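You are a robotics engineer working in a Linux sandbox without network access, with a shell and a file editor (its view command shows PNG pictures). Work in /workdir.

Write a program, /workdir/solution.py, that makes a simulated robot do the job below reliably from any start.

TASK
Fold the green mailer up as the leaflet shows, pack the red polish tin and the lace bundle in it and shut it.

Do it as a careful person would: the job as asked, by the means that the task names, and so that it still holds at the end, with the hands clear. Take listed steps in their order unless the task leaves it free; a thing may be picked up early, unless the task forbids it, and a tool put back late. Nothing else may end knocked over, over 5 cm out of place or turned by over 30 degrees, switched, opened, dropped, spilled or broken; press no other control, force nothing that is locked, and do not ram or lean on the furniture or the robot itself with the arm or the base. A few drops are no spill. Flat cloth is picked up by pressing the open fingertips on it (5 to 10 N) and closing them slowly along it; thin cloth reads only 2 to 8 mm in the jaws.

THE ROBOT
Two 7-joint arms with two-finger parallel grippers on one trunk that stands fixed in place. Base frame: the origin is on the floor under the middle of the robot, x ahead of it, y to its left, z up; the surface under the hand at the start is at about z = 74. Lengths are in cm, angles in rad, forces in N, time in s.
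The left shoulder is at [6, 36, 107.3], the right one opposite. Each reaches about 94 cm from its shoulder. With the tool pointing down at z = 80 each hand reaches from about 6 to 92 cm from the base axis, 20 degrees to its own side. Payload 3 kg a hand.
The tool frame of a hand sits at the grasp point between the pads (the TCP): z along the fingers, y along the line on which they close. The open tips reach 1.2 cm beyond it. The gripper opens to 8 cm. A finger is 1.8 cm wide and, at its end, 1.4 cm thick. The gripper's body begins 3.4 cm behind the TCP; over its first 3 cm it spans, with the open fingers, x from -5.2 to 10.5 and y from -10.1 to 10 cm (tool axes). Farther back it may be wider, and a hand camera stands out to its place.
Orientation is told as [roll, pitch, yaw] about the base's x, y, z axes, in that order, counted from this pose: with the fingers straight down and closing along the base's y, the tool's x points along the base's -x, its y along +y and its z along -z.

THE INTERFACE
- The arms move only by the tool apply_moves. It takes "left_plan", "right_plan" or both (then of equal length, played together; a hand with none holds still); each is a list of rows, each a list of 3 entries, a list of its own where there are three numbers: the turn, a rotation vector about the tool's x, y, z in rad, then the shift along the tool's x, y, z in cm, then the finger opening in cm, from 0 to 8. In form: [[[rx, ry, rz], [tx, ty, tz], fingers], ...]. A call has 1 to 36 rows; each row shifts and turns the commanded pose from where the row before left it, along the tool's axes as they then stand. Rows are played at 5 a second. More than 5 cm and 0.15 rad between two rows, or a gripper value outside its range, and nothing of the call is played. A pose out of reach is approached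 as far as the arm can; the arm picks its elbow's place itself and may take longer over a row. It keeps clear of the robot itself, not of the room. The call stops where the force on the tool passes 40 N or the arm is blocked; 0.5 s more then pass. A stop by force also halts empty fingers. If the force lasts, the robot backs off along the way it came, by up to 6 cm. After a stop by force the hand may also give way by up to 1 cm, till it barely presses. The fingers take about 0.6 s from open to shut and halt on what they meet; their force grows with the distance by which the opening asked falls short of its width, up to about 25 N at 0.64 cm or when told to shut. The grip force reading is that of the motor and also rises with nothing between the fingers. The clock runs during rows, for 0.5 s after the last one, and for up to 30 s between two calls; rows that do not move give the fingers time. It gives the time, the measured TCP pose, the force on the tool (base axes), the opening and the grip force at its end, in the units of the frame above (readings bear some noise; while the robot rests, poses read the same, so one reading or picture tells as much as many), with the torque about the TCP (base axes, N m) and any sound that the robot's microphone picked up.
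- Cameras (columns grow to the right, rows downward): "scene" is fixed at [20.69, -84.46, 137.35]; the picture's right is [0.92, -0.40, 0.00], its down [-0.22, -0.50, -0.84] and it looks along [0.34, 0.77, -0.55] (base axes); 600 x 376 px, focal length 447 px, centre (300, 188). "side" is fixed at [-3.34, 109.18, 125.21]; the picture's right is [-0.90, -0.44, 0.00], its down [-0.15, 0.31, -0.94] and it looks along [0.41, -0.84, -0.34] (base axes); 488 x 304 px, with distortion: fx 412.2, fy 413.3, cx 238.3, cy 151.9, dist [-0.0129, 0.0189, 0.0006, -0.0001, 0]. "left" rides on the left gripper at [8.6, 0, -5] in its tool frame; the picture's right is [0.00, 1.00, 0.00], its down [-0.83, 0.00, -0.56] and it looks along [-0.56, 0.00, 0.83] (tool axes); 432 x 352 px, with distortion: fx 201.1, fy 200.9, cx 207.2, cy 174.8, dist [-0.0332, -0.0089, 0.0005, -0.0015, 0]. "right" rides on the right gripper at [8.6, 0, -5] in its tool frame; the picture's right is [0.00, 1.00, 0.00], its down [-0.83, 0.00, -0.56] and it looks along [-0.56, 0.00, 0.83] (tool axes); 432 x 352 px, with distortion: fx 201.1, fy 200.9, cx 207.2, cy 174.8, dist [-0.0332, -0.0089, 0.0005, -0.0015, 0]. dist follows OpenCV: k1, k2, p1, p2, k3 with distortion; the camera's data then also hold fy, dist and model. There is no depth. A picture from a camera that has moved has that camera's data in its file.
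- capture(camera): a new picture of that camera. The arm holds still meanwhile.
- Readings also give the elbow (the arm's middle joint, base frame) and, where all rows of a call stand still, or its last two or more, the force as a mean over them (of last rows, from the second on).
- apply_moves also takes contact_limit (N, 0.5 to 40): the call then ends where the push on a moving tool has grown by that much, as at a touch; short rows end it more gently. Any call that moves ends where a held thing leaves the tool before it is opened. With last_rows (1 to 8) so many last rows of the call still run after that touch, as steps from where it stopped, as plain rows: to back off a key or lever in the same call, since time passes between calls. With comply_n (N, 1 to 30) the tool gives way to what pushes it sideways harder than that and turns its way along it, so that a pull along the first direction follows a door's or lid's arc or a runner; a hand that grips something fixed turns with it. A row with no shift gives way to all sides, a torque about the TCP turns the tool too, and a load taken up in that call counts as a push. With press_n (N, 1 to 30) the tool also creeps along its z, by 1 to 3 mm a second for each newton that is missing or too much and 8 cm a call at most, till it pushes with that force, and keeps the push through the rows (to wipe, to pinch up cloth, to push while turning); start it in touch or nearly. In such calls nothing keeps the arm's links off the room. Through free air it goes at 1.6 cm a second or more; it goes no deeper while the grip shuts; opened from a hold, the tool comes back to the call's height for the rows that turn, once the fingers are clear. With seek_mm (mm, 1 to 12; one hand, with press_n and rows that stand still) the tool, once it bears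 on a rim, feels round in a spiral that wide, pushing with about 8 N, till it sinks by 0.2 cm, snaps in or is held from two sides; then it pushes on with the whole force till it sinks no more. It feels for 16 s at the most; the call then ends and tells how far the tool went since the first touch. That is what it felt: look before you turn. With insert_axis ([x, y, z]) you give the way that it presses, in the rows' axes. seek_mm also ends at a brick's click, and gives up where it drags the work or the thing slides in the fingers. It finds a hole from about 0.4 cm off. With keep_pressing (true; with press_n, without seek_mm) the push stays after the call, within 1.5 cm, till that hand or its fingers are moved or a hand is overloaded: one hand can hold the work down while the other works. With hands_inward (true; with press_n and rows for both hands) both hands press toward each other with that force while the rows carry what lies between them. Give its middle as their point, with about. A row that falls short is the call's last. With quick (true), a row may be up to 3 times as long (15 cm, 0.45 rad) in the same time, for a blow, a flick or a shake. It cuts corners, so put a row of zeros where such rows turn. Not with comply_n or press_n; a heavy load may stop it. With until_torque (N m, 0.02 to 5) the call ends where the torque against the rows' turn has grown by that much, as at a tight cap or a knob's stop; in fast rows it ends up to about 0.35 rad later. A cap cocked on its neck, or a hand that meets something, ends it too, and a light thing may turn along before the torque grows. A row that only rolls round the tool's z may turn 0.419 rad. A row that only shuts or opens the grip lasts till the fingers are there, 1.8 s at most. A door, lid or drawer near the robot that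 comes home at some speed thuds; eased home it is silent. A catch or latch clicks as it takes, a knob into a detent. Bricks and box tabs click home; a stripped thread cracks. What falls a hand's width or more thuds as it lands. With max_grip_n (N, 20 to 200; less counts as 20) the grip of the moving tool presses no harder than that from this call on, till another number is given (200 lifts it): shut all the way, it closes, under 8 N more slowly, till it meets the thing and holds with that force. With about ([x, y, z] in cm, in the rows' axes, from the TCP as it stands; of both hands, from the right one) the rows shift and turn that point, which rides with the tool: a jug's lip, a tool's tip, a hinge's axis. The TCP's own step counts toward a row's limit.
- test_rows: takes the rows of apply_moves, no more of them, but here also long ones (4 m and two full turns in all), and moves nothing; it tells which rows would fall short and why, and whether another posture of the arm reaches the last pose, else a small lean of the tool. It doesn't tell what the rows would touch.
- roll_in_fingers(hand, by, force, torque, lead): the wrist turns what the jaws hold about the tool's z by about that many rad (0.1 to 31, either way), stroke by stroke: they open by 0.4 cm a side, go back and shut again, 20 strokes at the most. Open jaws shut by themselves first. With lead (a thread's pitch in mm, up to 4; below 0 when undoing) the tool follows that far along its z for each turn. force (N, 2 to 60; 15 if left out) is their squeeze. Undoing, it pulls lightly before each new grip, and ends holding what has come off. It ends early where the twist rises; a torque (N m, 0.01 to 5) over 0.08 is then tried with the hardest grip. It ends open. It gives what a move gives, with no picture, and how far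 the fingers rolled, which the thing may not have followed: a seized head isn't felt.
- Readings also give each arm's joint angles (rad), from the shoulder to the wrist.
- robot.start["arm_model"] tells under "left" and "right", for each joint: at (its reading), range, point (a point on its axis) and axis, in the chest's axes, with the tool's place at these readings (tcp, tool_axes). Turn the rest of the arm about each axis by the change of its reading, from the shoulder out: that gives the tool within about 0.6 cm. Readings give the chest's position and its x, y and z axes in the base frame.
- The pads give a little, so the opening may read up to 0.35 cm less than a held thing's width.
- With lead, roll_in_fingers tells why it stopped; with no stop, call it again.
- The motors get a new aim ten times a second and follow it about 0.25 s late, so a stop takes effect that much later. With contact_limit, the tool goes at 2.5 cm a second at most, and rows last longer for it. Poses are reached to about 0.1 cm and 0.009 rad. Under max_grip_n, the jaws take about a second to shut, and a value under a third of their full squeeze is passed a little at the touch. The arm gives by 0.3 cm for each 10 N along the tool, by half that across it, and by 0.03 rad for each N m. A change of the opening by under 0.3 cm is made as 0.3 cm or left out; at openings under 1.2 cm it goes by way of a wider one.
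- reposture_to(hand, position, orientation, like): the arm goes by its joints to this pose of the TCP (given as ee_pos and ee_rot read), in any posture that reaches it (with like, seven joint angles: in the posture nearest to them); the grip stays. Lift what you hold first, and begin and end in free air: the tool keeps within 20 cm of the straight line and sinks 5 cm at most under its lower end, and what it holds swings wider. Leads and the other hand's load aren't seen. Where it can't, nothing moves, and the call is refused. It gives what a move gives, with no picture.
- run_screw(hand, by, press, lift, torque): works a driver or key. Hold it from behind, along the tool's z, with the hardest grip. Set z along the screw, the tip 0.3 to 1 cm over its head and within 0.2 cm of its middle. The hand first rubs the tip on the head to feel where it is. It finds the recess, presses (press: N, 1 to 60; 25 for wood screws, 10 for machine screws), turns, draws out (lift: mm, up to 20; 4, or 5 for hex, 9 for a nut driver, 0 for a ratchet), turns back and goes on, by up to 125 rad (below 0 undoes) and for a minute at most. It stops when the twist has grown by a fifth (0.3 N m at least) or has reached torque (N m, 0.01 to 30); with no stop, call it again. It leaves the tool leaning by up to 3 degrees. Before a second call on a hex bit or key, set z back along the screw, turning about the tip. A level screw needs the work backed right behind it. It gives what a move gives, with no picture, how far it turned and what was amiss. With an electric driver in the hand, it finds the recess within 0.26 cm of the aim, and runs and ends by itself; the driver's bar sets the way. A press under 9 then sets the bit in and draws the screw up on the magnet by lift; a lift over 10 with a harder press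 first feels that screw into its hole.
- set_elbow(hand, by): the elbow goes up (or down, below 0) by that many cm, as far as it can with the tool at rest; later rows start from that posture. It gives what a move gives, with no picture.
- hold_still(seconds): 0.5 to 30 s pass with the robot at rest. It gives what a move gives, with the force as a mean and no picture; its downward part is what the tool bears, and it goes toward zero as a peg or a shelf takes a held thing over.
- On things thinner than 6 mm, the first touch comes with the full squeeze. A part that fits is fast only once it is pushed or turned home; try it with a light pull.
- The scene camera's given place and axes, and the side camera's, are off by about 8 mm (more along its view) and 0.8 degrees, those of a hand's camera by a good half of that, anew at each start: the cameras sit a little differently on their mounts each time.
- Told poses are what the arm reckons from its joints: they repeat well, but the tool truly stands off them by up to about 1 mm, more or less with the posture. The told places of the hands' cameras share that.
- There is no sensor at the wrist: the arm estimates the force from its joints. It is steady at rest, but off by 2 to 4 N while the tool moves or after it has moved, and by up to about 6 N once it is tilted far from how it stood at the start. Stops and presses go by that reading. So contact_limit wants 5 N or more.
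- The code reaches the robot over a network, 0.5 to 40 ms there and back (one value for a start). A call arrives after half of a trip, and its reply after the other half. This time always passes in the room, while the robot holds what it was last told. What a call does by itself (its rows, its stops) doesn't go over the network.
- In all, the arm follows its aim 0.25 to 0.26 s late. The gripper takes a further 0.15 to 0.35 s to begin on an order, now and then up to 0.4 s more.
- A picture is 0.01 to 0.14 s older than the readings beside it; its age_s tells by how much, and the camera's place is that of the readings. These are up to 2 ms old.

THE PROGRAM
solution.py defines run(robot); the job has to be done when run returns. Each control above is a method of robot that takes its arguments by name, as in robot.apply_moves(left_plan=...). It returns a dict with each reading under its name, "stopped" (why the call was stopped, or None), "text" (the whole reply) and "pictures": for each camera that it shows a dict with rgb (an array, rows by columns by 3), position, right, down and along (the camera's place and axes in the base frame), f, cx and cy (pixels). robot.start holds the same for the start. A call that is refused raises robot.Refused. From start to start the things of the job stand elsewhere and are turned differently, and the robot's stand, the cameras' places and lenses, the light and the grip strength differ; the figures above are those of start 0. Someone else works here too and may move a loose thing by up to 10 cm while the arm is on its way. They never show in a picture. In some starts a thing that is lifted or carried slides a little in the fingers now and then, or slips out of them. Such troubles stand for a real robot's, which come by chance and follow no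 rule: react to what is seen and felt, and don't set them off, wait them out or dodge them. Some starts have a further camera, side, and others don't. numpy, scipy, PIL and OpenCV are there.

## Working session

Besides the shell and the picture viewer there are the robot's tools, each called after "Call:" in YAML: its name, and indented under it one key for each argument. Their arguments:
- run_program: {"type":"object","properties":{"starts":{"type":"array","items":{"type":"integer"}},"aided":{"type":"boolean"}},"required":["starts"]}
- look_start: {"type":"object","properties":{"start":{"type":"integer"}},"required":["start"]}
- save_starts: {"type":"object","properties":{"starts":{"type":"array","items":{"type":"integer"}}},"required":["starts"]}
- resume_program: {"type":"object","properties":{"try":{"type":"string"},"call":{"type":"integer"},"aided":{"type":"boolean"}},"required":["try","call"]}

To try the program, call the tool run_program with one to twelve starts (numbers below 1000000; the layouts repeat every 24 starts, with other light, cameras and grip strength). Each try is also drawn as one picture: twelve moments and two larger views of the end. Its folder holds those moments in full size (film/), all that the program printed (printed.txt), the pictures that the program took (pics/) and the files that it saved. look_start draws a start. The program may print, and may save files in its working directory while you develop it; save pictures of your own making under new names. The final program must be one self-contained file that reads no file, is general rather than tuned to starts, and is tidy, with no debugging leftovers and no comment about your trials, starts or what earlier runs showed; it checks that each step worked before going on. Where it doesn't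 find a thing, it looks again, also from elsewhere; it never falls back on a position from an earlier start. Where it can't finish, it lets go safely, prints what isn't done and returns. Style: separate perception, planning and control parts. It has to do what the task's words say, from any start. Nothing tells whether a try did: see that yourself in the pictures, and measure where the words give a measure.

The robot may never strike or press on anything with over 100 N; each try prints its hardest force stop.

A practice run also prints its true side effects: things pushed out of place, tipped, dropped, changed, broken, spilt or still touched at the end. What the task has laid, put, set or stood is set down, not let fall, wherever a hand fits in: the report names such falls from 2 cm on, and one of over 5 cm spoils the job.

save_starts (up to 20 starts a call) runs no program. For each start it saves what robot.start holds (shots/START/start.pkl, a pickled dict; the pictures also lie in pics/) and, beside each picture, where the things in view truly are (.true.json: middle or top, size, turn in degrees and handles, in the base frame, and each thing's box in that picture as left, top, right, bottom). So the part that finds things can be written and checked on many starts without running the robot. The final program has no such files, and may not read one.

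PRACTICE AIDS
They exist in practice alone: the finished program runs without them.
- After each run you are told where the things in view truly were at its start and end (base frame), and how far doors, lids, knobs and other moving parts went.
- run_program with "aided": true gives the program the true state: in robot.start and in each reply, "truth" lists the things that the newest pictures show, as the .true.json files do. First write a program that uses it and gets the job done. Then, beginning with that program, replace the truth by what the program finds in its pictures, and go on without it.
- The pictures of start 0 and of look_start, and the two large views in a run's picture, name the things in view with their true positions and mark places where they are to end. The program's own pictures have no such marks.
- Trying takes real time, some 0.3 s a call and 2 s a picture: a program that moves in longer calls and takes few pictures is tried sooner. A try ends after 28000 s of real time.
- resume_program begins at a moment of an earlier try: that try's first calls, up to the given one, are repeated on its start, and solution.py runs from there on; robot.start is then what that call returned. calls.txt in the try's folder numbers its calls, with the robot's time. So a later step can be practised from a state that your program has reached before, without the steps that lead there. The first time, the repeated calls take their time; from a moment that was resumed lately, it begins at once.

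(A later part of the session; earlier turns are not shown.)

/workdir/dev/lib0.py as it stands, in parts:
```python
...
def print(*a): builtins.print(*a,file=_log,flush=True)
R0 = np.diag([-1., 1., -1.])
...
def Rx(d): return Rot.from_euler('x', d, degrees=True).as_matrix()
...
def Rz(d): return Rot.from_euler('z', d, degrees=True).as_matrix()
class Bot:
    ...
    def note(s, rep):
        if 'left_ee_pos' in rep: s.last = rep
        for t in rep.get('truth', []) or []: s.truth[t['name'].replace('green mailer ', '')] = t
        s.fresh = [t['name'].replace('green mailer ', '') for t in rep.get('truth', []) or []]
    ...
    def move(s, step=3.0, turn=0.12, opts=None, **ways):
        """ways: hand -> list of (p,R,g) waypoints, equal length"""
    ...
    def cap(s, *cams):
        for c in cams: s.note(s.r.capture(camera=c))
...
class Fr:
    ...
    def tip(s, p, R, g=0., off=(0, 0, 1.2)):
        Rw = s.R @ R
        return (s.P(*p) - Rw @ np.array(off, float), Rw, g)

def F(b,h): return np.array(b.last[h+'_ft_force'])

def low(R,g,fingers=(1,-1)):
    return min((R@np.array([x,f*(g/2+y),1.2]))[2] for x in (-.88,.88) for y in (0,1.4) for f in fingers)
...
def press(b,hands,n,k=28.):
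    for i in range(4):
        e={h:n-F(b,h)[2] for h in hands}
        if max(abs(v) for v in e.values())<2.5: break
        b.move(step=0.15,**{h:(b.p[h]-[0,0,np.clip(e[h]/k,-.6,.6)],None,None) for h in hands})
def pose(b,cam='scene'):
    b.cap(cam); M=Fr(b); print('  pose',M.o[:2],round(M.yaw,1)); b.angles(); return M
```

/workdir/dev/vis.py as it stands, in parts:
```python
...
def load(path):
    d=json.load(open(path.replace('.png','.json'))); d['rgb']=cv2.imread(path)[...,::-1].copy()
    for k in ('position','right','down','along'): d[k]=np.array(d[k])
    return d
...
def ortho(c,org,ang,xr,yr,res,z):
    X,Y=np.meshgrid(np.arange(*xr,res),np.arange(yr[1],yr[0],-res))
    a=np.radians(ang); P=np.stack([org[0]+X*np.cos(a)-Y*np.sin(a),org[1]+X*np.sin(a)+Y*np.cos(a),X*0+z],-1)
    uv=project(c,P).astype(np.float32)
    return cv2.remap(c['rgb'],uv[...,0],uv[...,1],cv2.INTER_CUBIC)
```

```bash
cd /workdir; ls; cat dev/lib0.py; cat dev/last.sh; cat dev/vis.py; ls runs
```

```text
dev
pics
runs
shots
solution.py
start0
tmp
import numpy as np, time, json
from scipy.spatial.transform import Rotation as Rot
np.set_printoptions(precision=2, suppress=True, linewidth=160)
import builtins
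_log=open('log.txt','w')
def print(*a): builtins.print(*a,file=_log,flush=True)
R0 = np.diag([-1., 1., -1.])
def rpy(r): return Rot.from_euler('xyz', r).as_matrix() @ R0
def Rx(d): return Rot.from_euler('x', d, degrees=True).as_matrix()
def Ry(d): return Rot.from_euler('y', d, degrees=True).as_matrix()
def Rz(d): return Rot.from_euler('z', d, degrees=True).as_matrix()
class Bot:
    def __init__(s, robot):
        s.r = robot; s.last = robot.start; s.truth = {}
        s.p = {}; s.R = {}; s.g = {}
        for h in ('left', 'right'):
            s.sync(h); s.g[h] = float(np.clip(s.last[h + '_opening'], 0, 8))
        s.note(robot.start)
    def note(s, rep):
        if 'left_ee_pos' in rep: s.last = rep
        for t in rep.get('truth', []) or []: s.truth[t['name'].replace('green mailer ', '')] = t
        s.fresh = [t['name'].replace('green mailer ', '') for t in rep.get('truth', []) or []]
    def sync(s, h):
        s.p[h] = np.array(s.last[h + '_ee_pos'], float); s.R[h] = rpy(s.last[h + '_ee_rot'])
    def rows(s, h, pts):
        p, R = s.p[h], s.R[h]; out = []
        for (q, Q, g) in pts:
            out.append([Rot.from_matrix(R.T @ Q).as_rotvec().tolist(), (R.T @ (q - p)).tolist(), float(g)])
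            p, R = q, Q
        return out
    def move(s, step=3.0, turn=0.12, opts=None, **ways):
        """ways: hand -> list of (p,R,g) waypoints, equal length"""
        ways = {h: (w if isinstance(w, list) else [w]) for h, w in ways.items()}
        n = len(next(iter(ways.values()))); dense = {h: [] for h in ways}
        cur = {h: (s.p[h], s.R[h], s.g[h]) for h in ways}
        for i in range(n):
            k = 1; tg = {}
            for h in ways:
                p, R, g = ways[h][i]
                p = cur[h][0] if p is None else np.array(p, float); R = cur[h][1] if R is None else R; g = cur[h][2] if g is None else g
                tg[h] = (p, R, g)
                k = max(k, int(np.ceil(np.linalg.norm(p - cur[h][0]) / step - 1e-6)), int(np.ceil(Rot.from_matrix(cur[h][1].T @ R).magnitude() / turn - 1e-6)))
            for h in ways:
                p0, Ra, g0 = cur[h]; p, R, g = tg[h]; rv = Rot.from_matrix(Ra.T @ R).as_rotvec()
                for j in range(1, k + 1):
                    dense[h].append((p0 + (p - p0) * j / k, Ra @ Rot.from_rotvec(rv * j / k).as_matrix(), g))
            cur = tg
        N = len(next(iter(dense.values())))
        for a in range(0, N, 36):
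            kw = {h + '_plan': s.rows(h, dense[h][a:a + 36]) for h in ways}
            rep = s.r.apply_moves(**kw, **(opts or {})); s.note(rep)
            for h in ways:
                s.p[h], s.R[h], s.g[h] = dense[h][a:a + 36][-1]
            short=[k+': '+str(rep[k]) for k in rep if 'out of reach' in k]
            if short: print('SHORT',short); rep['stopped']=rep['stopped'] or 'short as much as'
            if rep['stopped']:
                print('STOPPED', rep['stopped'][:90]) if 'as much as' not in rep['stopped'] else 0
                for h in ways: s.sync(h)
                break
        return rep
    def cap(s, *cams):
        for c in cams: s.note(s.r.capture(camera=c))
    def st(s, tag=''):
        l = s.last
        for h in ('left', 'right'):
            print(tag, h[0], np.array(l[h + '_ee_pos']), 'err', np.array(l[h + '_ee_pos']) - s.p[h], 'F', np.array(l[h + '_ft_force']), 'open', l[h + '_opening'], 'gf', l[h + '_finger_force'], 'q', np.array(l[h+'_joint angles']))
    def angles(s):
        print('   ', ' '.join('%s=%.0f' % (''.join(w[0] for w in k.split()) if ' ' in k else k, s.truth[k]['now']) for k in sorted(s.fresh) if abs(s.truth[k].get('now', 0)) > 0.5), [(s.truth[k]['centre'], s.truth[k]['yaw'], s.truth[k]['tilt']) for k in s.fresh if k == 'green mailer'])
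class Fr:
    def __init__(s, b):
        m = b.truth['green mailer']; s.o = np.array([m['centre'][0], m['centre'][1], 74.0]); s.R = Rz(m['yaw'] + 90)
    def P(s, *p): return s.o + s.R @ np.array(p, float)
    def tip(s, p, R, g=0., off=(0, 0, 1.2)):
        Rw = s.R @ R
        return (s.P(*p) - Rw @ np.array(off, float), Rw, g)

def F(b,h): return np.array(b.last[h+'_ft_force'])

def low(R,g,fingers=(1,-1)):
    return min((R@np.array([x,f*(g/2+y),1.2]))[2] for x in (-.88,.88) for y in (0,1.4) for f in fingers)
# name: parent, pivot, axis, centre
PARTS={'front wall':(None,(-5.65,0),(0,1),(-8.77,0)),'back wall':(None,(5.65,0),(0,-1),(8.8,0)),
 'lid':('back wall',(11.95,0),(0,-1),(17.45,0)),'tuck flap':('lid',(22.92,0),(0,-1),(25.72,0))}
for _n,_s in (('left',1),('right',-1)):
    PARTS.update({_n+' front ear':('front wall',(-8.87,9.49*_s),(_s,0),(-8.66,12*_s)),_n+' back ear':('back wall',(8.87,9.49*_s),(_s,0),(8.66,12*_s)),
      _n+' outer wall':(None,(0,9.83*_s),(_s,0),(0,12.98*_s)),_n+' wall top':(_n+' outer wall',(0,16.12*_s),(_s,0),(0,16.48*_s)),
      _n+' inner wall':(_n+' wall top',(0,16.8*_s),(_s,0),(0,19.915*_s)),_n+' lid wing':('lid',(17.26,8.72*_s),(_s,0),(17.48,11.03*_s))})
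def place(name,p,ang):
    p=np.array([p[0],p[1],0.])
    while name:
        par,pv,ax,_=PARTS[name]; pv=np.array([*pv,0.])
        p=pv+Rot.from_rotvec(np.radians(ang.get(name,0))*np.array([*ax,0.])).apply(p-pv); name=par
    return p
def true_pose(b):
    ang={k:t['now'] for k,t in b.truth.items() if 'now' in t}; A=[];B=[]
    for k in b.fresh:
        if k in PARTS:
            n=k; ok=True
            while n: ok&=(n in b.fresh) or abs(ang.get(n,0))<0.5; n=PARTS[n][0]
            if ok:
                A+=[place(k,PARTS[k][1],ang)[:2],place(k,PARTS[k][3],ang)[:2]]; B+=[b.truth[k]['pivot'][:2],b.truth[k]['centre'][:2]]
        elif k=='green mailer': A.append([0,0]); B.append(b.truth[k]['centre'][:2])
    A=np.array(A);B=np.array(B); a=A-A.mean(0); c=B-B.mean(0)
    th=np.arctan2((a[:,0]*c[:,1]-a[:,1]*c[:,0]).sum(),(a*c).sum()); R=Rz(np.degrees(th))
    return np.r_[B.mean(0)-R[:2,:2]@A.mean(0),74.0],np.degrees(th)
def _init(s,b):
    s.o,s.yaw=true_pose(b); s.R=Rz(s.yaw)
Fr.__init__=_init
def press(b,hands,n,k=28.):
    for i in range(4):
        e={h:n-F(b,h)[2] for h in hands}
        if max(abs(v) for v in e.values())<2.5: break
        b.move(step=0.15,**{h:(b.p[h]-[0,0,np.clip(e[h]/k,-.6,.6)],None,None) for h in hands})
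def pose(b,cam='scene'):
    b.cap(cam); M=Fr(b); print('  pose',M.o[:2],round(M.yaw,1)); b.angles(); return M
#!/bin/bash
d=$(ls -d /workdir/runs/* | tail -1); echo $d; cat $d/printed.txt | tail -20; f=$(find $d -name log.txt); [ -n "$f" ] && cat $f; ls $d/pics | grep png | tr '\n' ' '
import cv2,numpy as np,json,glob,os,sys
def load(path):
    d=json.load(open(path.replace('.png','.json'))); d['rgb']=cv2.imread(path)[...,::-1].copy()
    for k in ('position','right','down','along'): d[k]=np.array(d[k])
    return d
def project(c,P):
    d=P-c['position']; z=d@c['along']; x=d@c['right']/z; y=d@c['down']/z
    if 'dist' in c:
        k1,k2,p1,p2,k3=c['dist']; r=x*x+y*y; s=1+k1*r+k2*r*r+k3*r**3
        bad=r>2.5
        x,y=x*s+2*p1*x*y+p2*(r+2*x*x),y*s+p1*(r+2*y*y)+2*p2*x*y
        x=np.where(bad,99,x)
    x=np.where(z>0,x,99)
    return np.stack([c['cx']+c['f']*x,c['cy']+c.get('fy',c['f'])*y],-1)
def ortho(c,org,ang,xr,yr,res,z):
    X,Y=np.meshgrid(np.arange(*xr,res),np.arange(yr[1],yr[0],-res))
    a=np.radians(ang); P=np.stack([org[0]+X*np.cos(a)-Y*np.sin(a),org[1]+X*np.sin(a)+Y*np.cos(a),X*0+z],-1)
    uv=project(c,P).astype(np.float32)
    return cv2.remap(c['rgb'],uv[...,0],uv[...,1],cv2.INTER_CUBIC)
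003_start10
004_start10
005_start10
006_start10
007_start10
008_start10
009_start6
010_start6
011_start22
012_start22
013_start22
014_start17
```

View /workdir/start0/pics/000_scene.png

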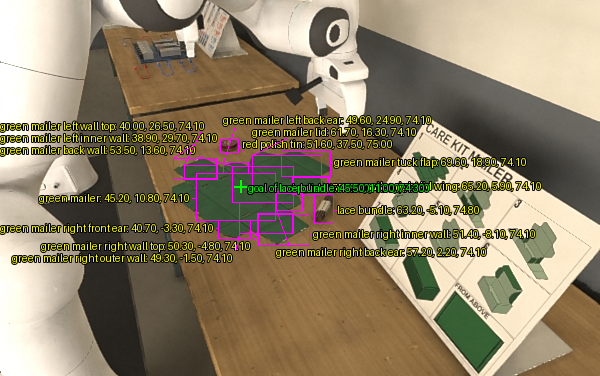

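```bash
cd /workdir; python3 - <<'E'
import json,glob,pickle,numpy as np
d=json.load(open(glob.glob('shots/0/pics/*scene.true.json')[0]))
d=d if isinstance(d,list) else d.get('things',d)
for t in d[:7]: print(t)
print([t['name'] for t in d])
s=pickle.load(open('shots/0/start.pkl','rb')); print(s.keys()); print(json.dumps(s['arm_model'],default=lambda a:a.tolist())[:2500])
E
ls tmp dev
```

```text
{'name': 'green mailer', 'centre': [45.2, 10.8, 74.1], 'size': [19.6, 11.3, 0.3], 'yaw': -72.0, 'tilt': 0, 'foot_top_z': [74.0, 74.3], 'box': [196, 173, 275, 220]}
{'name': 'red polish tin', 'centre': [51.6, 37.5, 75.0], 'size': [5.4, 5.4, 2.0], 'yaw': 73.0, 'tilt': 0, 'foot_top_z': [74.0, 76.0], 'box': [220, 139, 238, 152]}
{'name': 'green mailer inside', 'top': [45.5, 11.0, 74.3], 'size': [15.2, 8.6], 'yaw': -72.0}
{'name': 'lace bundle', 'centre': [63.2, -5.1, 74.8], 'size': [10.2, 2.4, 1.7], 'yaw': -134.0, 'tilt': 0, 'foot_top_z': [74.0, 75.7], 'box': [314, 194, 333, 223]}
{'name': 'green mailer right lid wing', 'centre': [65.2, 5.9, 74.1], 'handles': [[67.0, 4.1, 74.1]], 'moves': 'turns', 'axis': [-0.95, -0.31, 0.0], 'pivot': [64.3, 8.0, 74.1], 'now': 0.0, 'shut_open': [90.0, 0.0], 'box': [292, 177, 328, 194]}
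{'name': 'green mailer right back ear', 'centre': [57.2, 2.2, 74.1], 'handles': [[57.4, 0.2, 74.1]], 'moves': 'turns', 'axis': [-0.95, -0.31, 0.0], 'pivot': [56.6, 4.6, 74.1], 'now': 0.0, 'shut_open': [90.0, 0.0], 'box': [276, 193, 302, 210]}
{'name': 'green mailer right inner wall', 'centre': [51.4, -8.1, 74.1], 'handles': [[52.2, -10.3, 74.1]], 'moves': 'turns', 'axis': [-0.95, -0.31, 0.0], 'pivot': [50.4, -5.1, 74.1], 'now': 0.0, 'shut_open': [90.0, 0.0], 'box': [258, 214, 309, 245]}
['green mailer', 'red polish tin', 'green mailer inside', 'lace bundle', 'green mailer right lid wing', 'green mailer right back ear', 'green mailer right inner wall', 'green mailer right wall top', 'green mailer right outer wall', 'green mailer lid', 'green mailer back wall', 'green mailer left inner wall', 'green mailer tuck flap', 'green mailer left wall top', 'green mailer right front ear', 'green mailer left back ear']
dict_keys(['stopped', 'text', 'time_s', 'left_ee_pos', 'left_ee_rot', 'left_ft_force', 'left_wrist_torque', 'left_opening', 'left_finger_force', 'left_joint angles', 'left_elbow', 'right_ee_pos', 'right_ee_rot', 'right_ft_force', 'right_wrist_torque', 'right_opening', 'right_finger_force', 'right_joint angles', 'right_elbow', 'chest position', 'chest axes', 'pictures', 'arm_model'])
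{"left": {"at": [-0.10472, -0.54437, 0.04538, 2.6351, 0.02723, 1.05104, -0.07906], "range": [[-2.86234, 2.86234], [-1.72788, 1.72788], [-2.86234, 2.86234], [0.10472, 3.03687], [-2.86234, 2.86234], [-0.57596, 3.12414], [-3.64774, 2.07694]], "point": [[6.0, 36.0, 0.0], [6.0, 36.0, 0.0], [-10.28, 34.29, 27.03], [-3.23, 34.65, 31.3], [34.09, 37.4, 19.37], [34.09, 37.4, 19.37], [42.86, 38.1, 8.67]], "axis": [[0.0, 0.0, -1.0], [-0.1045, 0.9945, 0.0], [0.5151, 0.0541, -0.8554], [-0.0659, 0.9976, 0.0235], [-0.865, -0.0688, 0.497], [-0.0793, 0.9968, -0.0001], [0.0003, 0.0001, 1.0]], "slides": [false, false, false, false, false, false, false], "tcp": [42.86, 38.09, -1.33], "tool_axes": [[-1.0, -0.0004, 0.0003], [-0.0004, 1.0, -0.0001], [-0.0003, -0.0001, -1.0]]}, "right": {"at": [0.42708, 0.46914, 0.08011, 1.65579, -0.04259, 1.01875, 0.52116], "range": [[-2.86234, 2.86234], [-1.72788, 1.72788], [-2.86234, 2.86234], [0.10472, 3.03687], [-2.86234, 2.86234], [-0.57596, 3.12414], [-3.64774, 2.07694]], "point": [[6.0, -36.0, 0.0], [6.0, -36.0, 0.0], [19.0, -30.08, 28.19], [25.41, -26.44, 24.47], [57.68, -8.32, 11.33], [57.68, -8.32, 11.33], [65.31, -3.95, 0.63]], "axis": [[0.0, 0.0, 1.0], [-0.4143, 0.9101, 0.0], [0.4115, 0.1873, 0.8919], [-0.4779, 0.8777, 0.0362], [0.7384, 0.4237, -0.5247], [-0.4978, 0.8673, -0.0001], [-0.0002, -0.0003, -1.0]], "slides": [false, false, false, false, false, false, false], "tcp": [65.31, -3.95, -9.37], "tool_axes": [[-1.0, 0.0002, 0.0002], [0.0002, 1.0, -0.0003], [-0.0002, -0.0003, -1.0]]}}
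dev:
last.sh
lib0.py
vis.py

tmp:
a.png
b.png
c.png
```

```bash
cd /workdir; cat > dev/lay.py <<'E'
import json,glob
for s in range(24):
    T={}
    for f in glob.glob(f'shots/{s}/pics/*.true.json'):
        d=json.load(open(f)); d=d if isinstance(d,list) else d.get('things',d)
        for t in d: T[t['name']]=t
    m=T['green mailer']; 
    o=[(k,t.get('centre'),t.get('size'),t.get('yaw')) for k,t in T.items() if 'mailer' not in k and 'tin' not in k and 'lace' not in k]
    print(s,m['centre'][:2],round((m['yaw']+90+180)%360-180),'tin',T.get('red polish tin',{}).get('centre',[0,0])[:2],'lace',T.get('lace bundle',{}).get('centre',[0,0])[:2],T.get('lace bundle',{}).get('yaw'),o)
E
python3 dev/lay.py
cat > dev/top.py <<'E'
import sys; sys.path.insert(0,'dev')
from vis import *
ims=[]
for s in range(24):
    acc=None
    c=load(glob.glob(f'shots/{s}/pics/*scene.png')[0])
    im=ortho(c,(0,0),90,(-70,70),(-115,-5),0.5,74.)   # right = +y , up = -x
    im=np.ascontiguousarray(im[::-1,::-1])
    for x in (30,50,70,90): cv2.line(im,(0,int((115-x)*2)),(8,int((115-x)*2)),(255,255,0))
    cv2.circle(im,(int((70-15)*2),int((115-52)*2)),56,(255,0,255),1)
    cv2.putText(im,str(s),(4,16),0,0.6,(255,0,0),2); ims.append(im)
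cv2.imwrite('tmp/a.png',np.vstack([np.hstack(ims[i:i+6]) for i in range(0,24,6)])[...,::-1])
E
python3 dev/top.py
```

```text
0 [45.2, 10.8] 18 tin [51.6, 37.5] lace [63.2, -5.1] -134.0 []
1 [36.1, 15.2] -11 tin [46.0, 44.6] lace [31.0, -27.7] -114.0 []
2 [37.9, -9.0] 20 tin [40.4, 20.0] lace [43.0, -40.1] -10.0 [('leaflet', [72.3, -36.6, 87.3], [42.0, 19.3, 26.5], -109.0)]
3 [48.9, 0.7] -15 tin [37.0, 31.4] lace [39.7, -38.5] 166.0 [('leaflet', [76.3, -37.6, 87.3], [42.0, 19.3, 26.5], -89.0)]
4 [58.8, 7.1] 21 tin [69.5, 38.4] lace [57.2, -29.5] -106.0 [('leaflet', [93.4, -29.8, 87.3], [42.0, 19.3, 26.5], -100.0)]
5 [41.1, -2.9] -26 tin [60.8, 14.4] lace [43.9, -31.8] 168.0 []
6 [60.2, 6.4] -17 tin [39.2, 31.8] lace [63.4, -25.1] -164.0 []
7 [51.4, -6.1] -16 tin [32.7, 30.9] lace [31.3, -23.5] -19.0 [('leaflet', [72.3, -48.1, 87.3], [42.0, 19.3, 26.5], -106.0)]
8 [36.2, 13.1] 1 tin [54.9, 34.0] lace [46.4, -27.3] -149.0 [('leaflet', [72.3, -35.2, 87.3], [42.0, 19.3, 26.5], -88.0)]
9 [56.8, -2.3] -71 tin [35.7, 28.0] lace [46.5, -35.4] -51.0 []
10 [41.2, -2.3] 7 tin [48.1, 31.0] lace [47.3, -33.5] 84.0 [('leaflet', [69.8, -42.1, 87.3], [42.0, 19.3, 26.5], -92.0)]
11 [62.7, 10.0] -95 tin [46.9, 38.6] lace [63.5, -34.2] 172.0 [('leaflet', [86.5, -22.2, 87.3], [42.0, 19.3, 26.5], -96.0)]
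12 [40.9, -5.8] -33 tin [49.5, 28.5] lace [40.7, -33.5] 159.0 []
13 [51.3, 9.3] 7 tin [58.0, 37.8] lace [46.5, -24.9] -71.0 [('leaflet', [84.8, -32.5, 87.3], [42.0, 19.3, 26.5], -77.0)]
14 [51.5, 13.9] -18 tin [43.6, 38.0] lace [58.6, -27.9] -2.0 []
15 [60.6, -3.2] 42 tin [54.9, 27.0] lace [55.6, -26.7] -2.0 [('leaflet', [87.8, -40.8, 87.3], [42.0, 19.3, 26.5], -94.0)]
16 [44.8, 4.0] -15 tin [38.6, 31.1] lace [30.0, -27.7] -136.0 [('leaflet', [65.7, -38.3, 87.3], [42.0, 19.3, 26.5], -72.0)]
17 [58.5, 4.9] 66 tin [36.1, 23.4] lace [62.3, -19.7] -25.0 [('leaflet', [80.7, -39.3, 87.3], [42.0, 19.3, 26.5], -86.0)]
18 [43.8, -13.4] -8 tin [66.3, 5.8] lace [37.0, -40.6] 150.0 []
19 [45.0, -11.1] 121 tin [44.2, 27.6] lace [53.5, -33.6] -28.0 [('leaflet', [79.2, -45.0, 87.3], [42.0, 19.3, 26.5], -108.0)]
20 [52.4, -9.2] 119 tin [65.8, 25.8] lace [55.7, -30.8] 176.0 []
21 [55.3, 9.7] 153 tin [62.4, 41.3] lace [36.3, -34.9] 18.0 [('leaflet', [74.1, -35.2, 87.3], [42.0, 19.3, 26.5], -81.0)]
22 [54.4, 1.3] 7 tin [65.2, 25.1] lace [53.3, -37.0] -75.0 []
23 [45.3, 2.1] 115 tin [38.9, 41.0] lace [40.7, -28.3] -73.0 []
```

View /workdir/tmp/a.png

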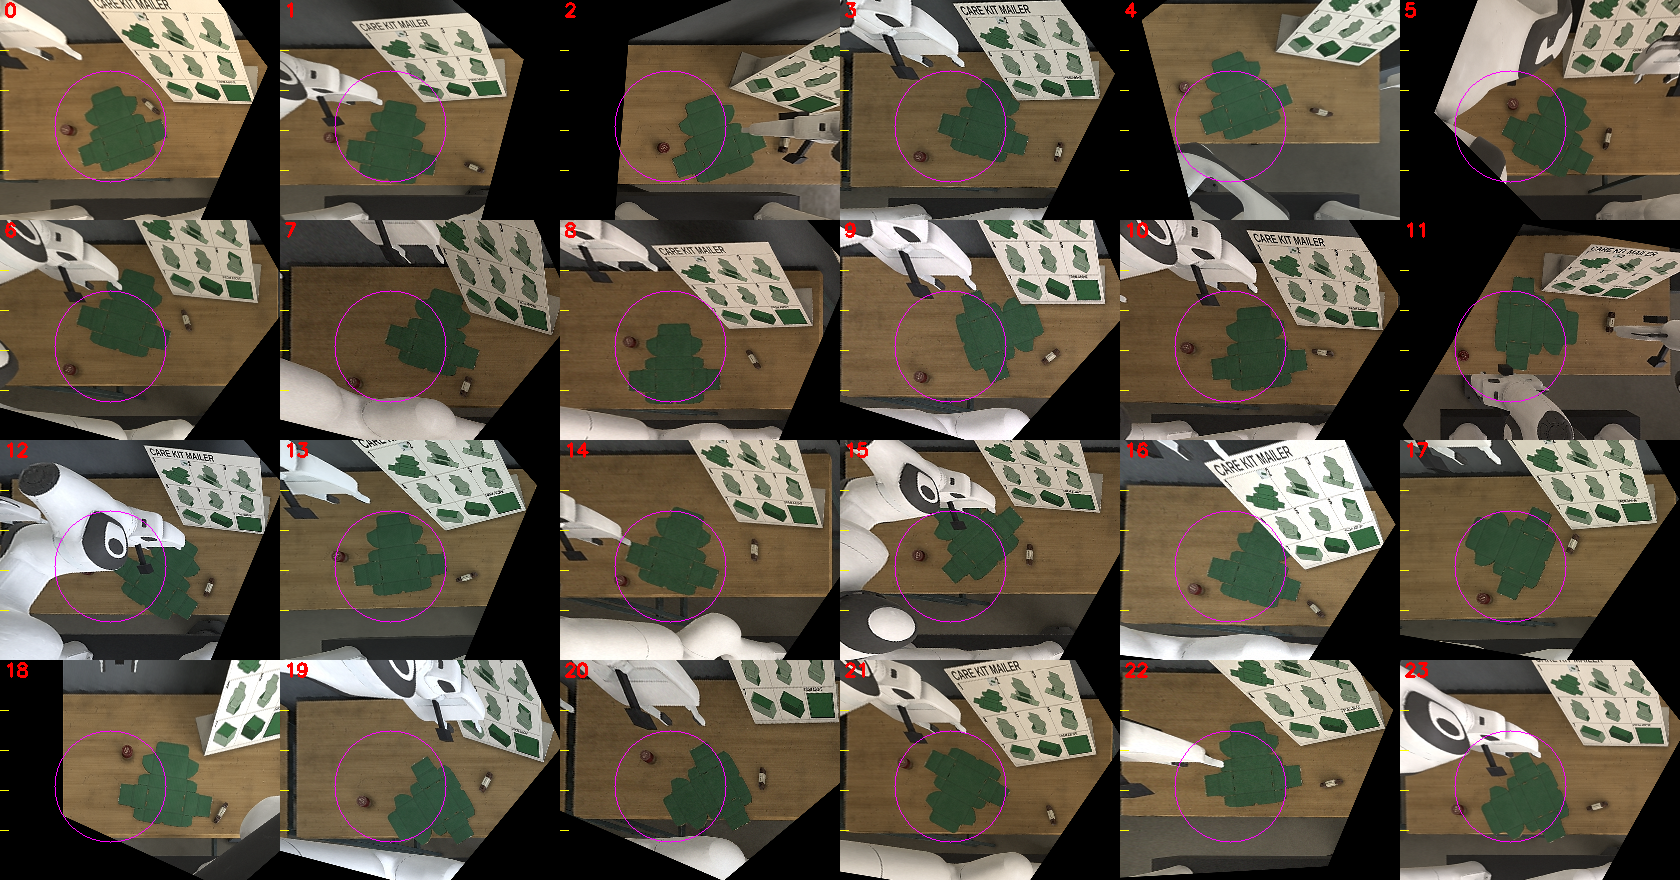

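```bash
cd /workdir
cat >> dev/lib0.py <<'E'
def Rv(v,d): return Rot.from_rotvec(np.radians(d)*np.array(v,float)).as_matrix()
def over(b,h,pose,z=92.):
    p,R,g=pose; z=max(z,p[2]); b.move(step=4.5,turn=.14,**{h:[(np.r_[b.p[h][:2],max(z,b.p[h][2])],None,None),(np.r_[p[:2],z],R,g),(p,R,g)]})
def FM(b,M,h): return (M.R.T@F(b,h)).round(1)
E
cat dev/lib0.py > solution.py; cat >> solution.py <<'E'
def run(robot):
    b=Bot(robot); M=pose(b)
    RH=Rx(15)@Rz(90)@R0
    def H(z): return M.tip((0,-3,z-low(RH,6)+ (RH@[0,0,1.2])[2]),RH,6)
    over(b,'right',H(1.)); b.move(step=.2,right=H(0.2)); press(b,['right'],9)
    def L(y,z,roll=3,zp=1.2): return M.tip((0,y,z),Rx(-roll)@R0,8,(0,4,zp))
    over(b,'left',L(23.6,1.)); b.move(step=.2,left=L(23.6,-0.03)); print('touch',FM(b,M,'left'),FM(b,M,'right'))
    b.move(step=.15,left=L(22.45,-0.03)); print('push',FM(b,M,'left'),FM(b,M,'right'))
    b.move(step=.4,left=[L(22.4,.6),L(22.25,1.6)]); print('lift',FM(b,M,'left')); pose(b)
    b.move(step=.5,left=[L(23.6,1.6),L(23.6,-.03)]); M=pose(b); b.cap('left')
    press(b,['right'],24)
    b.move(step=.15,left=L(22.55,-0.03)); print('push',FM(b,M,'left'),FM(b,M,'right'))
    def A(t,r=6.15,roll=3):
        return L(16.4+r*np.cos(np.radians(t)),r*np.sin(np.radians(t)),roll)
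    for a,c in ((0,20),(20,40),(40,70),(70,110)):
        b.move(step=1,left=[A(t) for t in np.arange(a+5,c+1,5)]); print(c,FM(b,M,'left'),FM(b,M,'right')); pose(b)
    b.move(step=1,left=[A(t) for t in (90,70,50)]); pose(b); b.cap('left')
E
```

```text
(no output)
```

Call:
run_program:
  starts: [22]
  aided: true

```text
start 22: the program ran to its end; ended at 30 s after 26 calls; force stops 0; side effects: wm box is still touched; wm box left inner is still touched; picture: runs/015_start22/film.png
truly, at the start (base frame, cm): green mailer middle [54.4, 1.3, 74.1], turned -83.0 degrees; red polish tin middle [65.2, 25.1, 75.0], turned 38.0 degrees; green mailer inside top [54.8, 1.3, 74.3], turned -83.0 degrees; lace bundle middle [53.3, -37.0, 74.8], turned -75.0 degrees; green mailer left inner wall middle [51.9, 21.1, 74.1], turned to 0.0 degrees (shut 90.0, open 0.0); green mailer left wall top middle [52.3, 17.7, 74.1], turned to 0.0 degrees (shut 90.0, open 0.0); green mailer left outer wall middle [52.8, 14.2, 74.1], turned to -0.0 degrees (shut 90.0, open 0.0); green mailer left front ear middle [44.3, 12.1, 74.1], turned to -0.0 degrees (shut 90.0, open 0.0); green mailer left back ear middle [61.5, 14.3, 74.1], turned to 0.0 degrees (shut 90.0, open 0.0); green mailer right inner wall middle [56.8, -18.5, 74.1], turned to 0.0 degrees (shut 90.0, open 0.0); green mailer right wall top middle [56.4, -15.1, 74.1], turned to 0.0 degrees (shut 90.0, open 0.0); green mailer right front ear middle [47.2, -11.7, 74.1], turned to -0.0 degrees (shut 90.0, open 0.0); green mailer right outer wall middle [56.0, -11.6, 74.1], turned to -0.0 degrees (shut 90.0, open 0.0); green mailer front wall middle [45.7, 0.2, 74.1], turned to 0.0 degrees (shut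 90.0, open 0.0); green mailer left lid wing middle [70.4, 14.4, 74.1], turned to 0.0 degrees (shut 90.0, open 0.0); green mailer back wall middle [63.1, 2.4, 74.1], turned to -0.0 degrees (shut 90.0, open 0.0)
truly, at the end (base frame, cm): green mailer middle [54.5, 0.9, 74.1], turned -83.0 degrees; red polish tin middle [65.2, 25.1, 75.0], turned 38.0 degrees; green mailer inside top [54.9, 0.9, 74.3], turned -83.0 degrees; lace bundle middle [53.3, -37.0, 74.8], turned -75.0 degrees; green mailer left inner wall middle [52.2, 19.3, 76.9], turned to 52.8 degrees (shut 90.0, open 0.0); green mailer left wall top middle [52.4, 17.3, 74.3], turned to 1.9 degrees (shut 90.0, open 0.0); green mailer left outer wall middle [52.9, 13.8, 74.2], turned to 1.3 degrees (shut 90.0, open 0.0); green mailer back wall middle [63.2, 2.0, 74.1], turned to -0.0 degrees (shut 90.0, open 0.0); green mailer front wall middle [45.8, -0.2, 74.2], turned to 0.0 degrees (shut 90.0, open 0.0); green mailer right outer wall middle [56.1, -12.0, 74.2], turned to 0.0 degrees (shut 90.0, open 0.0); green mailer left front ear middle [44.4, 11.7, 74.2], turned to 0.0 degrees (shut 90.0, open 0.0); green mailer left back ear middle [61.6, 13.9, 74.2], turned to 0.0 degrees (shut 90.0, open 0.0); green mailer right back ear middle [64.6, -9.9, 74.2], turned to 0.0 degrees (shut 90.0, open 0.0); green mailer right front ear middle [47.4, -12.1, 74.2], turned to 0.0 degrees (shut 90.0, open 0.0); green mailer right wall top middle [56.5, -15.5, 74.2], turned to -0.0 degrees (shut 90.0, open 0.0); green mailer right inner wall middle [56.9, -18.9, 74.2], turned to -0.0 degrees (shut 90.0, open 0.0)
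truly, parts that move: green mailer left inner wall turns from 90 (shut) to 0 (open) degrees: 0 at the start, 0 to 100.7 on the way, 52.8 at the end; green mailer left wall top turns from 90 (shut) to 0 (open) degrees: 0 at the start, 0 to 14.4 on the way, 1.9 at the end; green mailer left outer wall turns from 90 (shut) to 0 (open) degrees: -0 at the start, -0 to 5.7 on the way, 1.3 at the end; green mailer left front ear turns from 90 (shut) to 0 (open) degrees: -0 at the start, -0 to -0 on the way, 0 at the end; green mailer left back ear turns from 90 (shut) to 0 (open) degrees: 0 at the start, 0 to 0 on the way, 0 at the end; green mailer right inner wall turns from 90 (shut) to 0 (open) degrees: 0 at the start, 0 to 0 on the way, -0 at the end; green mailer right wall top turns from 90 (shut) to 0 (open) degrees: 0 at the start, 0 to 0 on the way, -0 at the end; green mailer right front ear turns from 90 (shut) to 0 (open) degrees: -0 at the start, -0 to -0 on the way, 0 at the end
```

```bash
cd /workdir; dev/last.sh
```

```text
/workdir/runs/015_start22
  pose [54.37  1.3 ] 7.1
     [([54.4, 1.3, 74.1], -83.0, 0)]
touch [ 2.3 -1.7  1.5] [-2.3  0.3  6.5]
push [3.2 9.3 3.1] [-1.7 -2.6  7.1]
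lift [ 3.9  3.  -2.8]
  pose [54.45  0.88] 7.1
    liw=3 low=3 lwt=4 [([54.5, 0.9, 74.1], -83.0, 0)]
  pose [54.46  0.89] 7.1
    liw=1 lwt=1 [([54.5, 0.9, 74.1], -83.0, 0)]
push [ 1.  10.7  3.6] [-6.2 -4.  22.1]
20 [ 2.8  9.1 -1.1] [-6.4 -4.1 21.9]
  pose [54.49  0.9 ] 7.1
    liw=10 lwt=10 [([54.5, 0.9, 74.1], -83.0, 0)]
40 [2.1 5.8 0.2] [-6.2 -4.1 22. ]
  pose [54.49  0.9 ] 7.1
    liw=29 lwt=14 [([54.5, 0.9, 74.1], -83.0, 0)]
70 [0.1 1.3 0.6] [-6.2 -3.9 22.2]
  pose [54.49  0.89] 7.1
    liw=59 low=2 lwt=14 [([54.5, 0.9, 74.1], -83.0, 0)]
110 [ 4.2  1.4 -0.9] [-6.5 -3.9 22.6]
  pose [54.49  0.9 ] 7.1
    liw=101 low=6 lwt=12 [([54.5, 0.9, 74.1], -83.0, 0)]
  pose [54.49  0.9 ] 7.1
    liw=53 low=1 lwt=2 [([54.5, 0.9, 74.1], -83.0, 0)]
000_left.png 000_right.png 000_scene.png 000_side.png 001_scene.png 011_scene.png 013_scene.png 014_left.png 020_scene.png 022_scene.png 024_scene.png 026_scene.png 028_scene.png 029_left.png 
```

```bash
cd /workdir; tail -3 runs/015_start22/calls.txt | cut -c1-150; cat >> dev/lib0.py <<'E'
def ang(b,tag='',cam='scene'):
    b.cap(cam); print(tag,' '.join('%s=%.1f' % (''.join(w[0] for w in k.split()) if ' ' in k else k, b.truth[k]['now']) for k in sorted(b.fresh) if abs(b.truth[k].get('now', 0)) > 0.5),'t=%.0f'%b.last['time_s'])
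E
cat dev/lib0.py > solution.py; cat >> solution.py <<'E'
def run(robot):
    b=Bot(robot); M=pose(b); b.g['right']=6
    def L(y,z,roll=3,zp=1.2): return M.tip((0,y,z),Rx(-roll)@R0,8,(0,4,zp))
    def A(t,r=5.6,roll=3):
        return L(16.8+r*np.cos(np.radians(t)),r*np.sin(np.radians(t)),roll)
    b.move(step=1,left=[A(t,6.15) for t in (40,30)]); ang(b,'free'); b.note(robot.hold_still(seconds=10)); ang(b,'free')
    b.move(step=1,left=[A(t,5.2) for t in (40,50,60,70)]); ang(b,'70')
    b.move(step=1,left=[A(t,5.2) for t in (80,90)]); ang(b,'90')
    b.move(step=1,left=[A(t,5.2) for t in (100,110)]); ang(b,'110'); print(FM(b,M,'left'))
    for i in range(2): b.note(robot.hold_still(seconds=8)); ang(b,'110'); print(FM(b,M,'left'))
    for t in (95,80,65,50,35): b.move(step=1,left=[A(t+8,5.2),A(t,5.2)]); ang(b,t)
    b.move(step=1,left=[A(t,5.2) for t in range(45,146,10)]); ang(b,'145'); print(FM(b,M,'left'))
    b.move(step=1,left=[A(t,5.2) for t in range(135,30,-10)]); ang(b,'free')
E
```

```text
24 30.2 s apply_moves
25 30.2 s capture
26 30.3 s capture
```

Call:
resume_program:
  try: "015_start22"
  call: 26
  aided: true

```text
start 22: the program ran to its end; ended at 74 s after 29 calls; force stops 0; side effects: wm box is still touched; picture: runs/016_start22/film.png
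truly, at the start (base frame, cm): green mailer middle [54.4, 1.3, 74.1], turned -83.0 degrees; red polish tin middle [65.2, 25.1, 75.0], turned 38.0 degrees; green mailer inside top [54.8, 1.3, 74.3], turned -83.0 degrees; lace bundle middle [53.3, -37.0, 74.8], turned -75.0 degrees; green mailer left inner wall middle [51.9, 21.1, 74.1], turned to 0.0 degrees (shut 90.0, open 0.0); green mailer left wall top middle [52.3, 17.7, 74.1], turned to 0.0 degrees (shut 90.0, open 0.0); green mailer left outer wall middle [52.8, 14.2, 74.1], turned to -0.0 degrees (shut 90.0, open 0.0); green mailer left front ear middle [44.3, 12.1, 74.1], turned to -0.0 degrees (shut 90.0, open 0.0); green mailer left back ear middle [61.5, 14.3, 74.1], turned to 0.0 degrees (shut 90.0, open 0.0); green mailer right inner wall middle [56.8, -18.5, 74.1], turned to 0.0 degrees (shut 90.0, open 0.0); green mailer right wall top middle [56.4, -15.1, 74.1], turned to 0.0 degrees (shut 90.0, open 0.0); green mailer right front ear middle [47.2, -11.7, 74.1], turned to -0.0 degrees (shut 90.0, open 0.0); green mailer right outer wall middle [56.0, -11.6, 74.1], turned to -0.0 degrees (shut 90.0, open 0.0); green mailer front wall middle [45.7, 0.2, 74.1], turned to 0.0 degrees (shut 90.0, open 0.0); green mailer left lid wing middle [70.4, 14.4, 74.1], turned to 0.0 degrees (shut 90.0, open 0.0); green mailer back wall middle [63.1, 2.4, 74.1], turned to -0.0 degrees (shut 90.0, open 0.0)
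truly, at the end (base frame, cm): green mailer middle [54.6, 0.8, 74.1], turned -83.0 degrees; red polish tin middle [65.2, 25.1, 75.0], turned 38.0 degrees; green mailer inside top [55.0, 0.8, 74.3], turned -83.0 degrees; lace bundle middle [53.3, -37.0, 74.8], turned -75.0 degrees; green mailer left inner wall middle [52.5, 18.6, 77.2], turned to 66.9 degrees (shut 90.0, open 0.0); green mailer left wall top middle [52.6, 17.1, 74.3], turned to 1.4 degrees (shut 90.0, open 0.0); green mailer left outer wall middle [53.1, 13.7, 74.2], turned to 0.9 degrees (shut 90.0, open 0.0); green mailer back wall middle [63.4, 1.8, 74.2], turned to 0.0 degrees (shut 90.0, open 0.0); green mailer front wall middle [45.9, -0.3, 74.2], turned to 0.0 degrees (shut 90.0, open 0.0); green mailer right outer wall middle [56.2, -12.1, 74.2], turned to 0.0 degrees (shut 90.0, open 0.0); green mailer left front ear middle [44.6, 11.6, 74.2], turned to 0.0 degrees (shut 90.0, open 0.0); green mailer left back ear middle [61.8, 13.7, 74.2], turned to 0.0 degrees (shut 90.0, open 0.0); green mailer right back ear middle [64.7, -10.1, 74.2], turned to 0.0 degrees (shut 90.0, open 0.0); green mailer right front ear middle [47.5, -12.2, 74.2], turned to 0.0 degrees (shut 90.0, open 0.0); green mailer right wall top middle [56.6, -15.6, 74.2], turned to -0.0 degrees (shut 90.0, open 0.0); green mailer right inner wall middle [57.0, -19.0, 74.2], turned to -0.0 degrees (shut 90.0, open 0.0)
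truly, parts that move: green mailer left inner wall turns from 90 (shut) to 0 (open) degrees: 0 at the start, 0 to 132.6 on the way, 66.9 at the end; green mailer left wall top turns from 90 (shut) to 0 (open) degrees: 0 at the start, 0 to 14.4 on the way, 1.4 at the end; green mailer left outer wall turns from 90 (shut) to 0 (open) degrees: -0 at the start, -0 to 5.7 on the way, 0.9 at the end; green mailer left front ear turns from 90 (shut) to 0 (open) degrees: -0 at the start, -0 to -0 on the way, 0 at the end; green mailer left back ear turns from 90 (shut) to 0 (open) degrees: 0 at the start, 0 to 0 on the way, 0 at the end; green mailer right inner wall turns from 90 (shut) to 0 (open) degrees: 0 at the start, 0 to 0 on the way, -0 at the end; green mailer right wall top turns from 90 (shut) to 0 (open) degrees: 0 at the start, 0 to 0 on the way, -0 at the end; green mailer right front ear turns from 90 (shut) to 0 (open) degrees: -0 at the start, -0 to -0 on the way, 0 at the end
```

```bash
cd /workdir; dev/last.sh | grep -v png
```

```text
/workdir/runs/016_start22
  pose [54.49  0.9 ] 7.1
    liw=53 low=1 lwt=2 [([54.5, 0.9, 74.1], -83.0, 0)]
free liw=49.6 low=0.9 lwt=1.3 t=32
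free liw=49.6 low=0.9 lwt=1.3 t=42
70 liw=67.9 low=2.9 lwt=3.8 t=44
90 liw=82.5 low=3.3 lwt=6.1 t=45
110 liw=101.7 low=3.2 lwt=9.2 t=46
[ 1.8 -0.  -0.1]
110 liw=101.6 low=3.1 lwt=9.2 t=54
[ 2.1 -0.2 -0.3]
110 liw=101.7 low=3.1 lwt=9.2 t=63
[ 2.1 -0.2 -0.3]
95 liw=89.1 low=3.1 lwt=6.2 t=64
80 liw=75.5 low=3.2 lwt=4.0 t=65
65 liw=66.2 low=1.9 lwt=2.4 t=66
50 liw=59.3 low=0.9 lwt=1.4 t=67
35 liw=59.3 low=0.9 lwt=1.4 t=68
145 liw=132.6 low=0.9 lwt=9.0 t=71
[-3.8 21.1 17.2]
free liw=66.9 low=0.9 lwt=1.4 t=74
```

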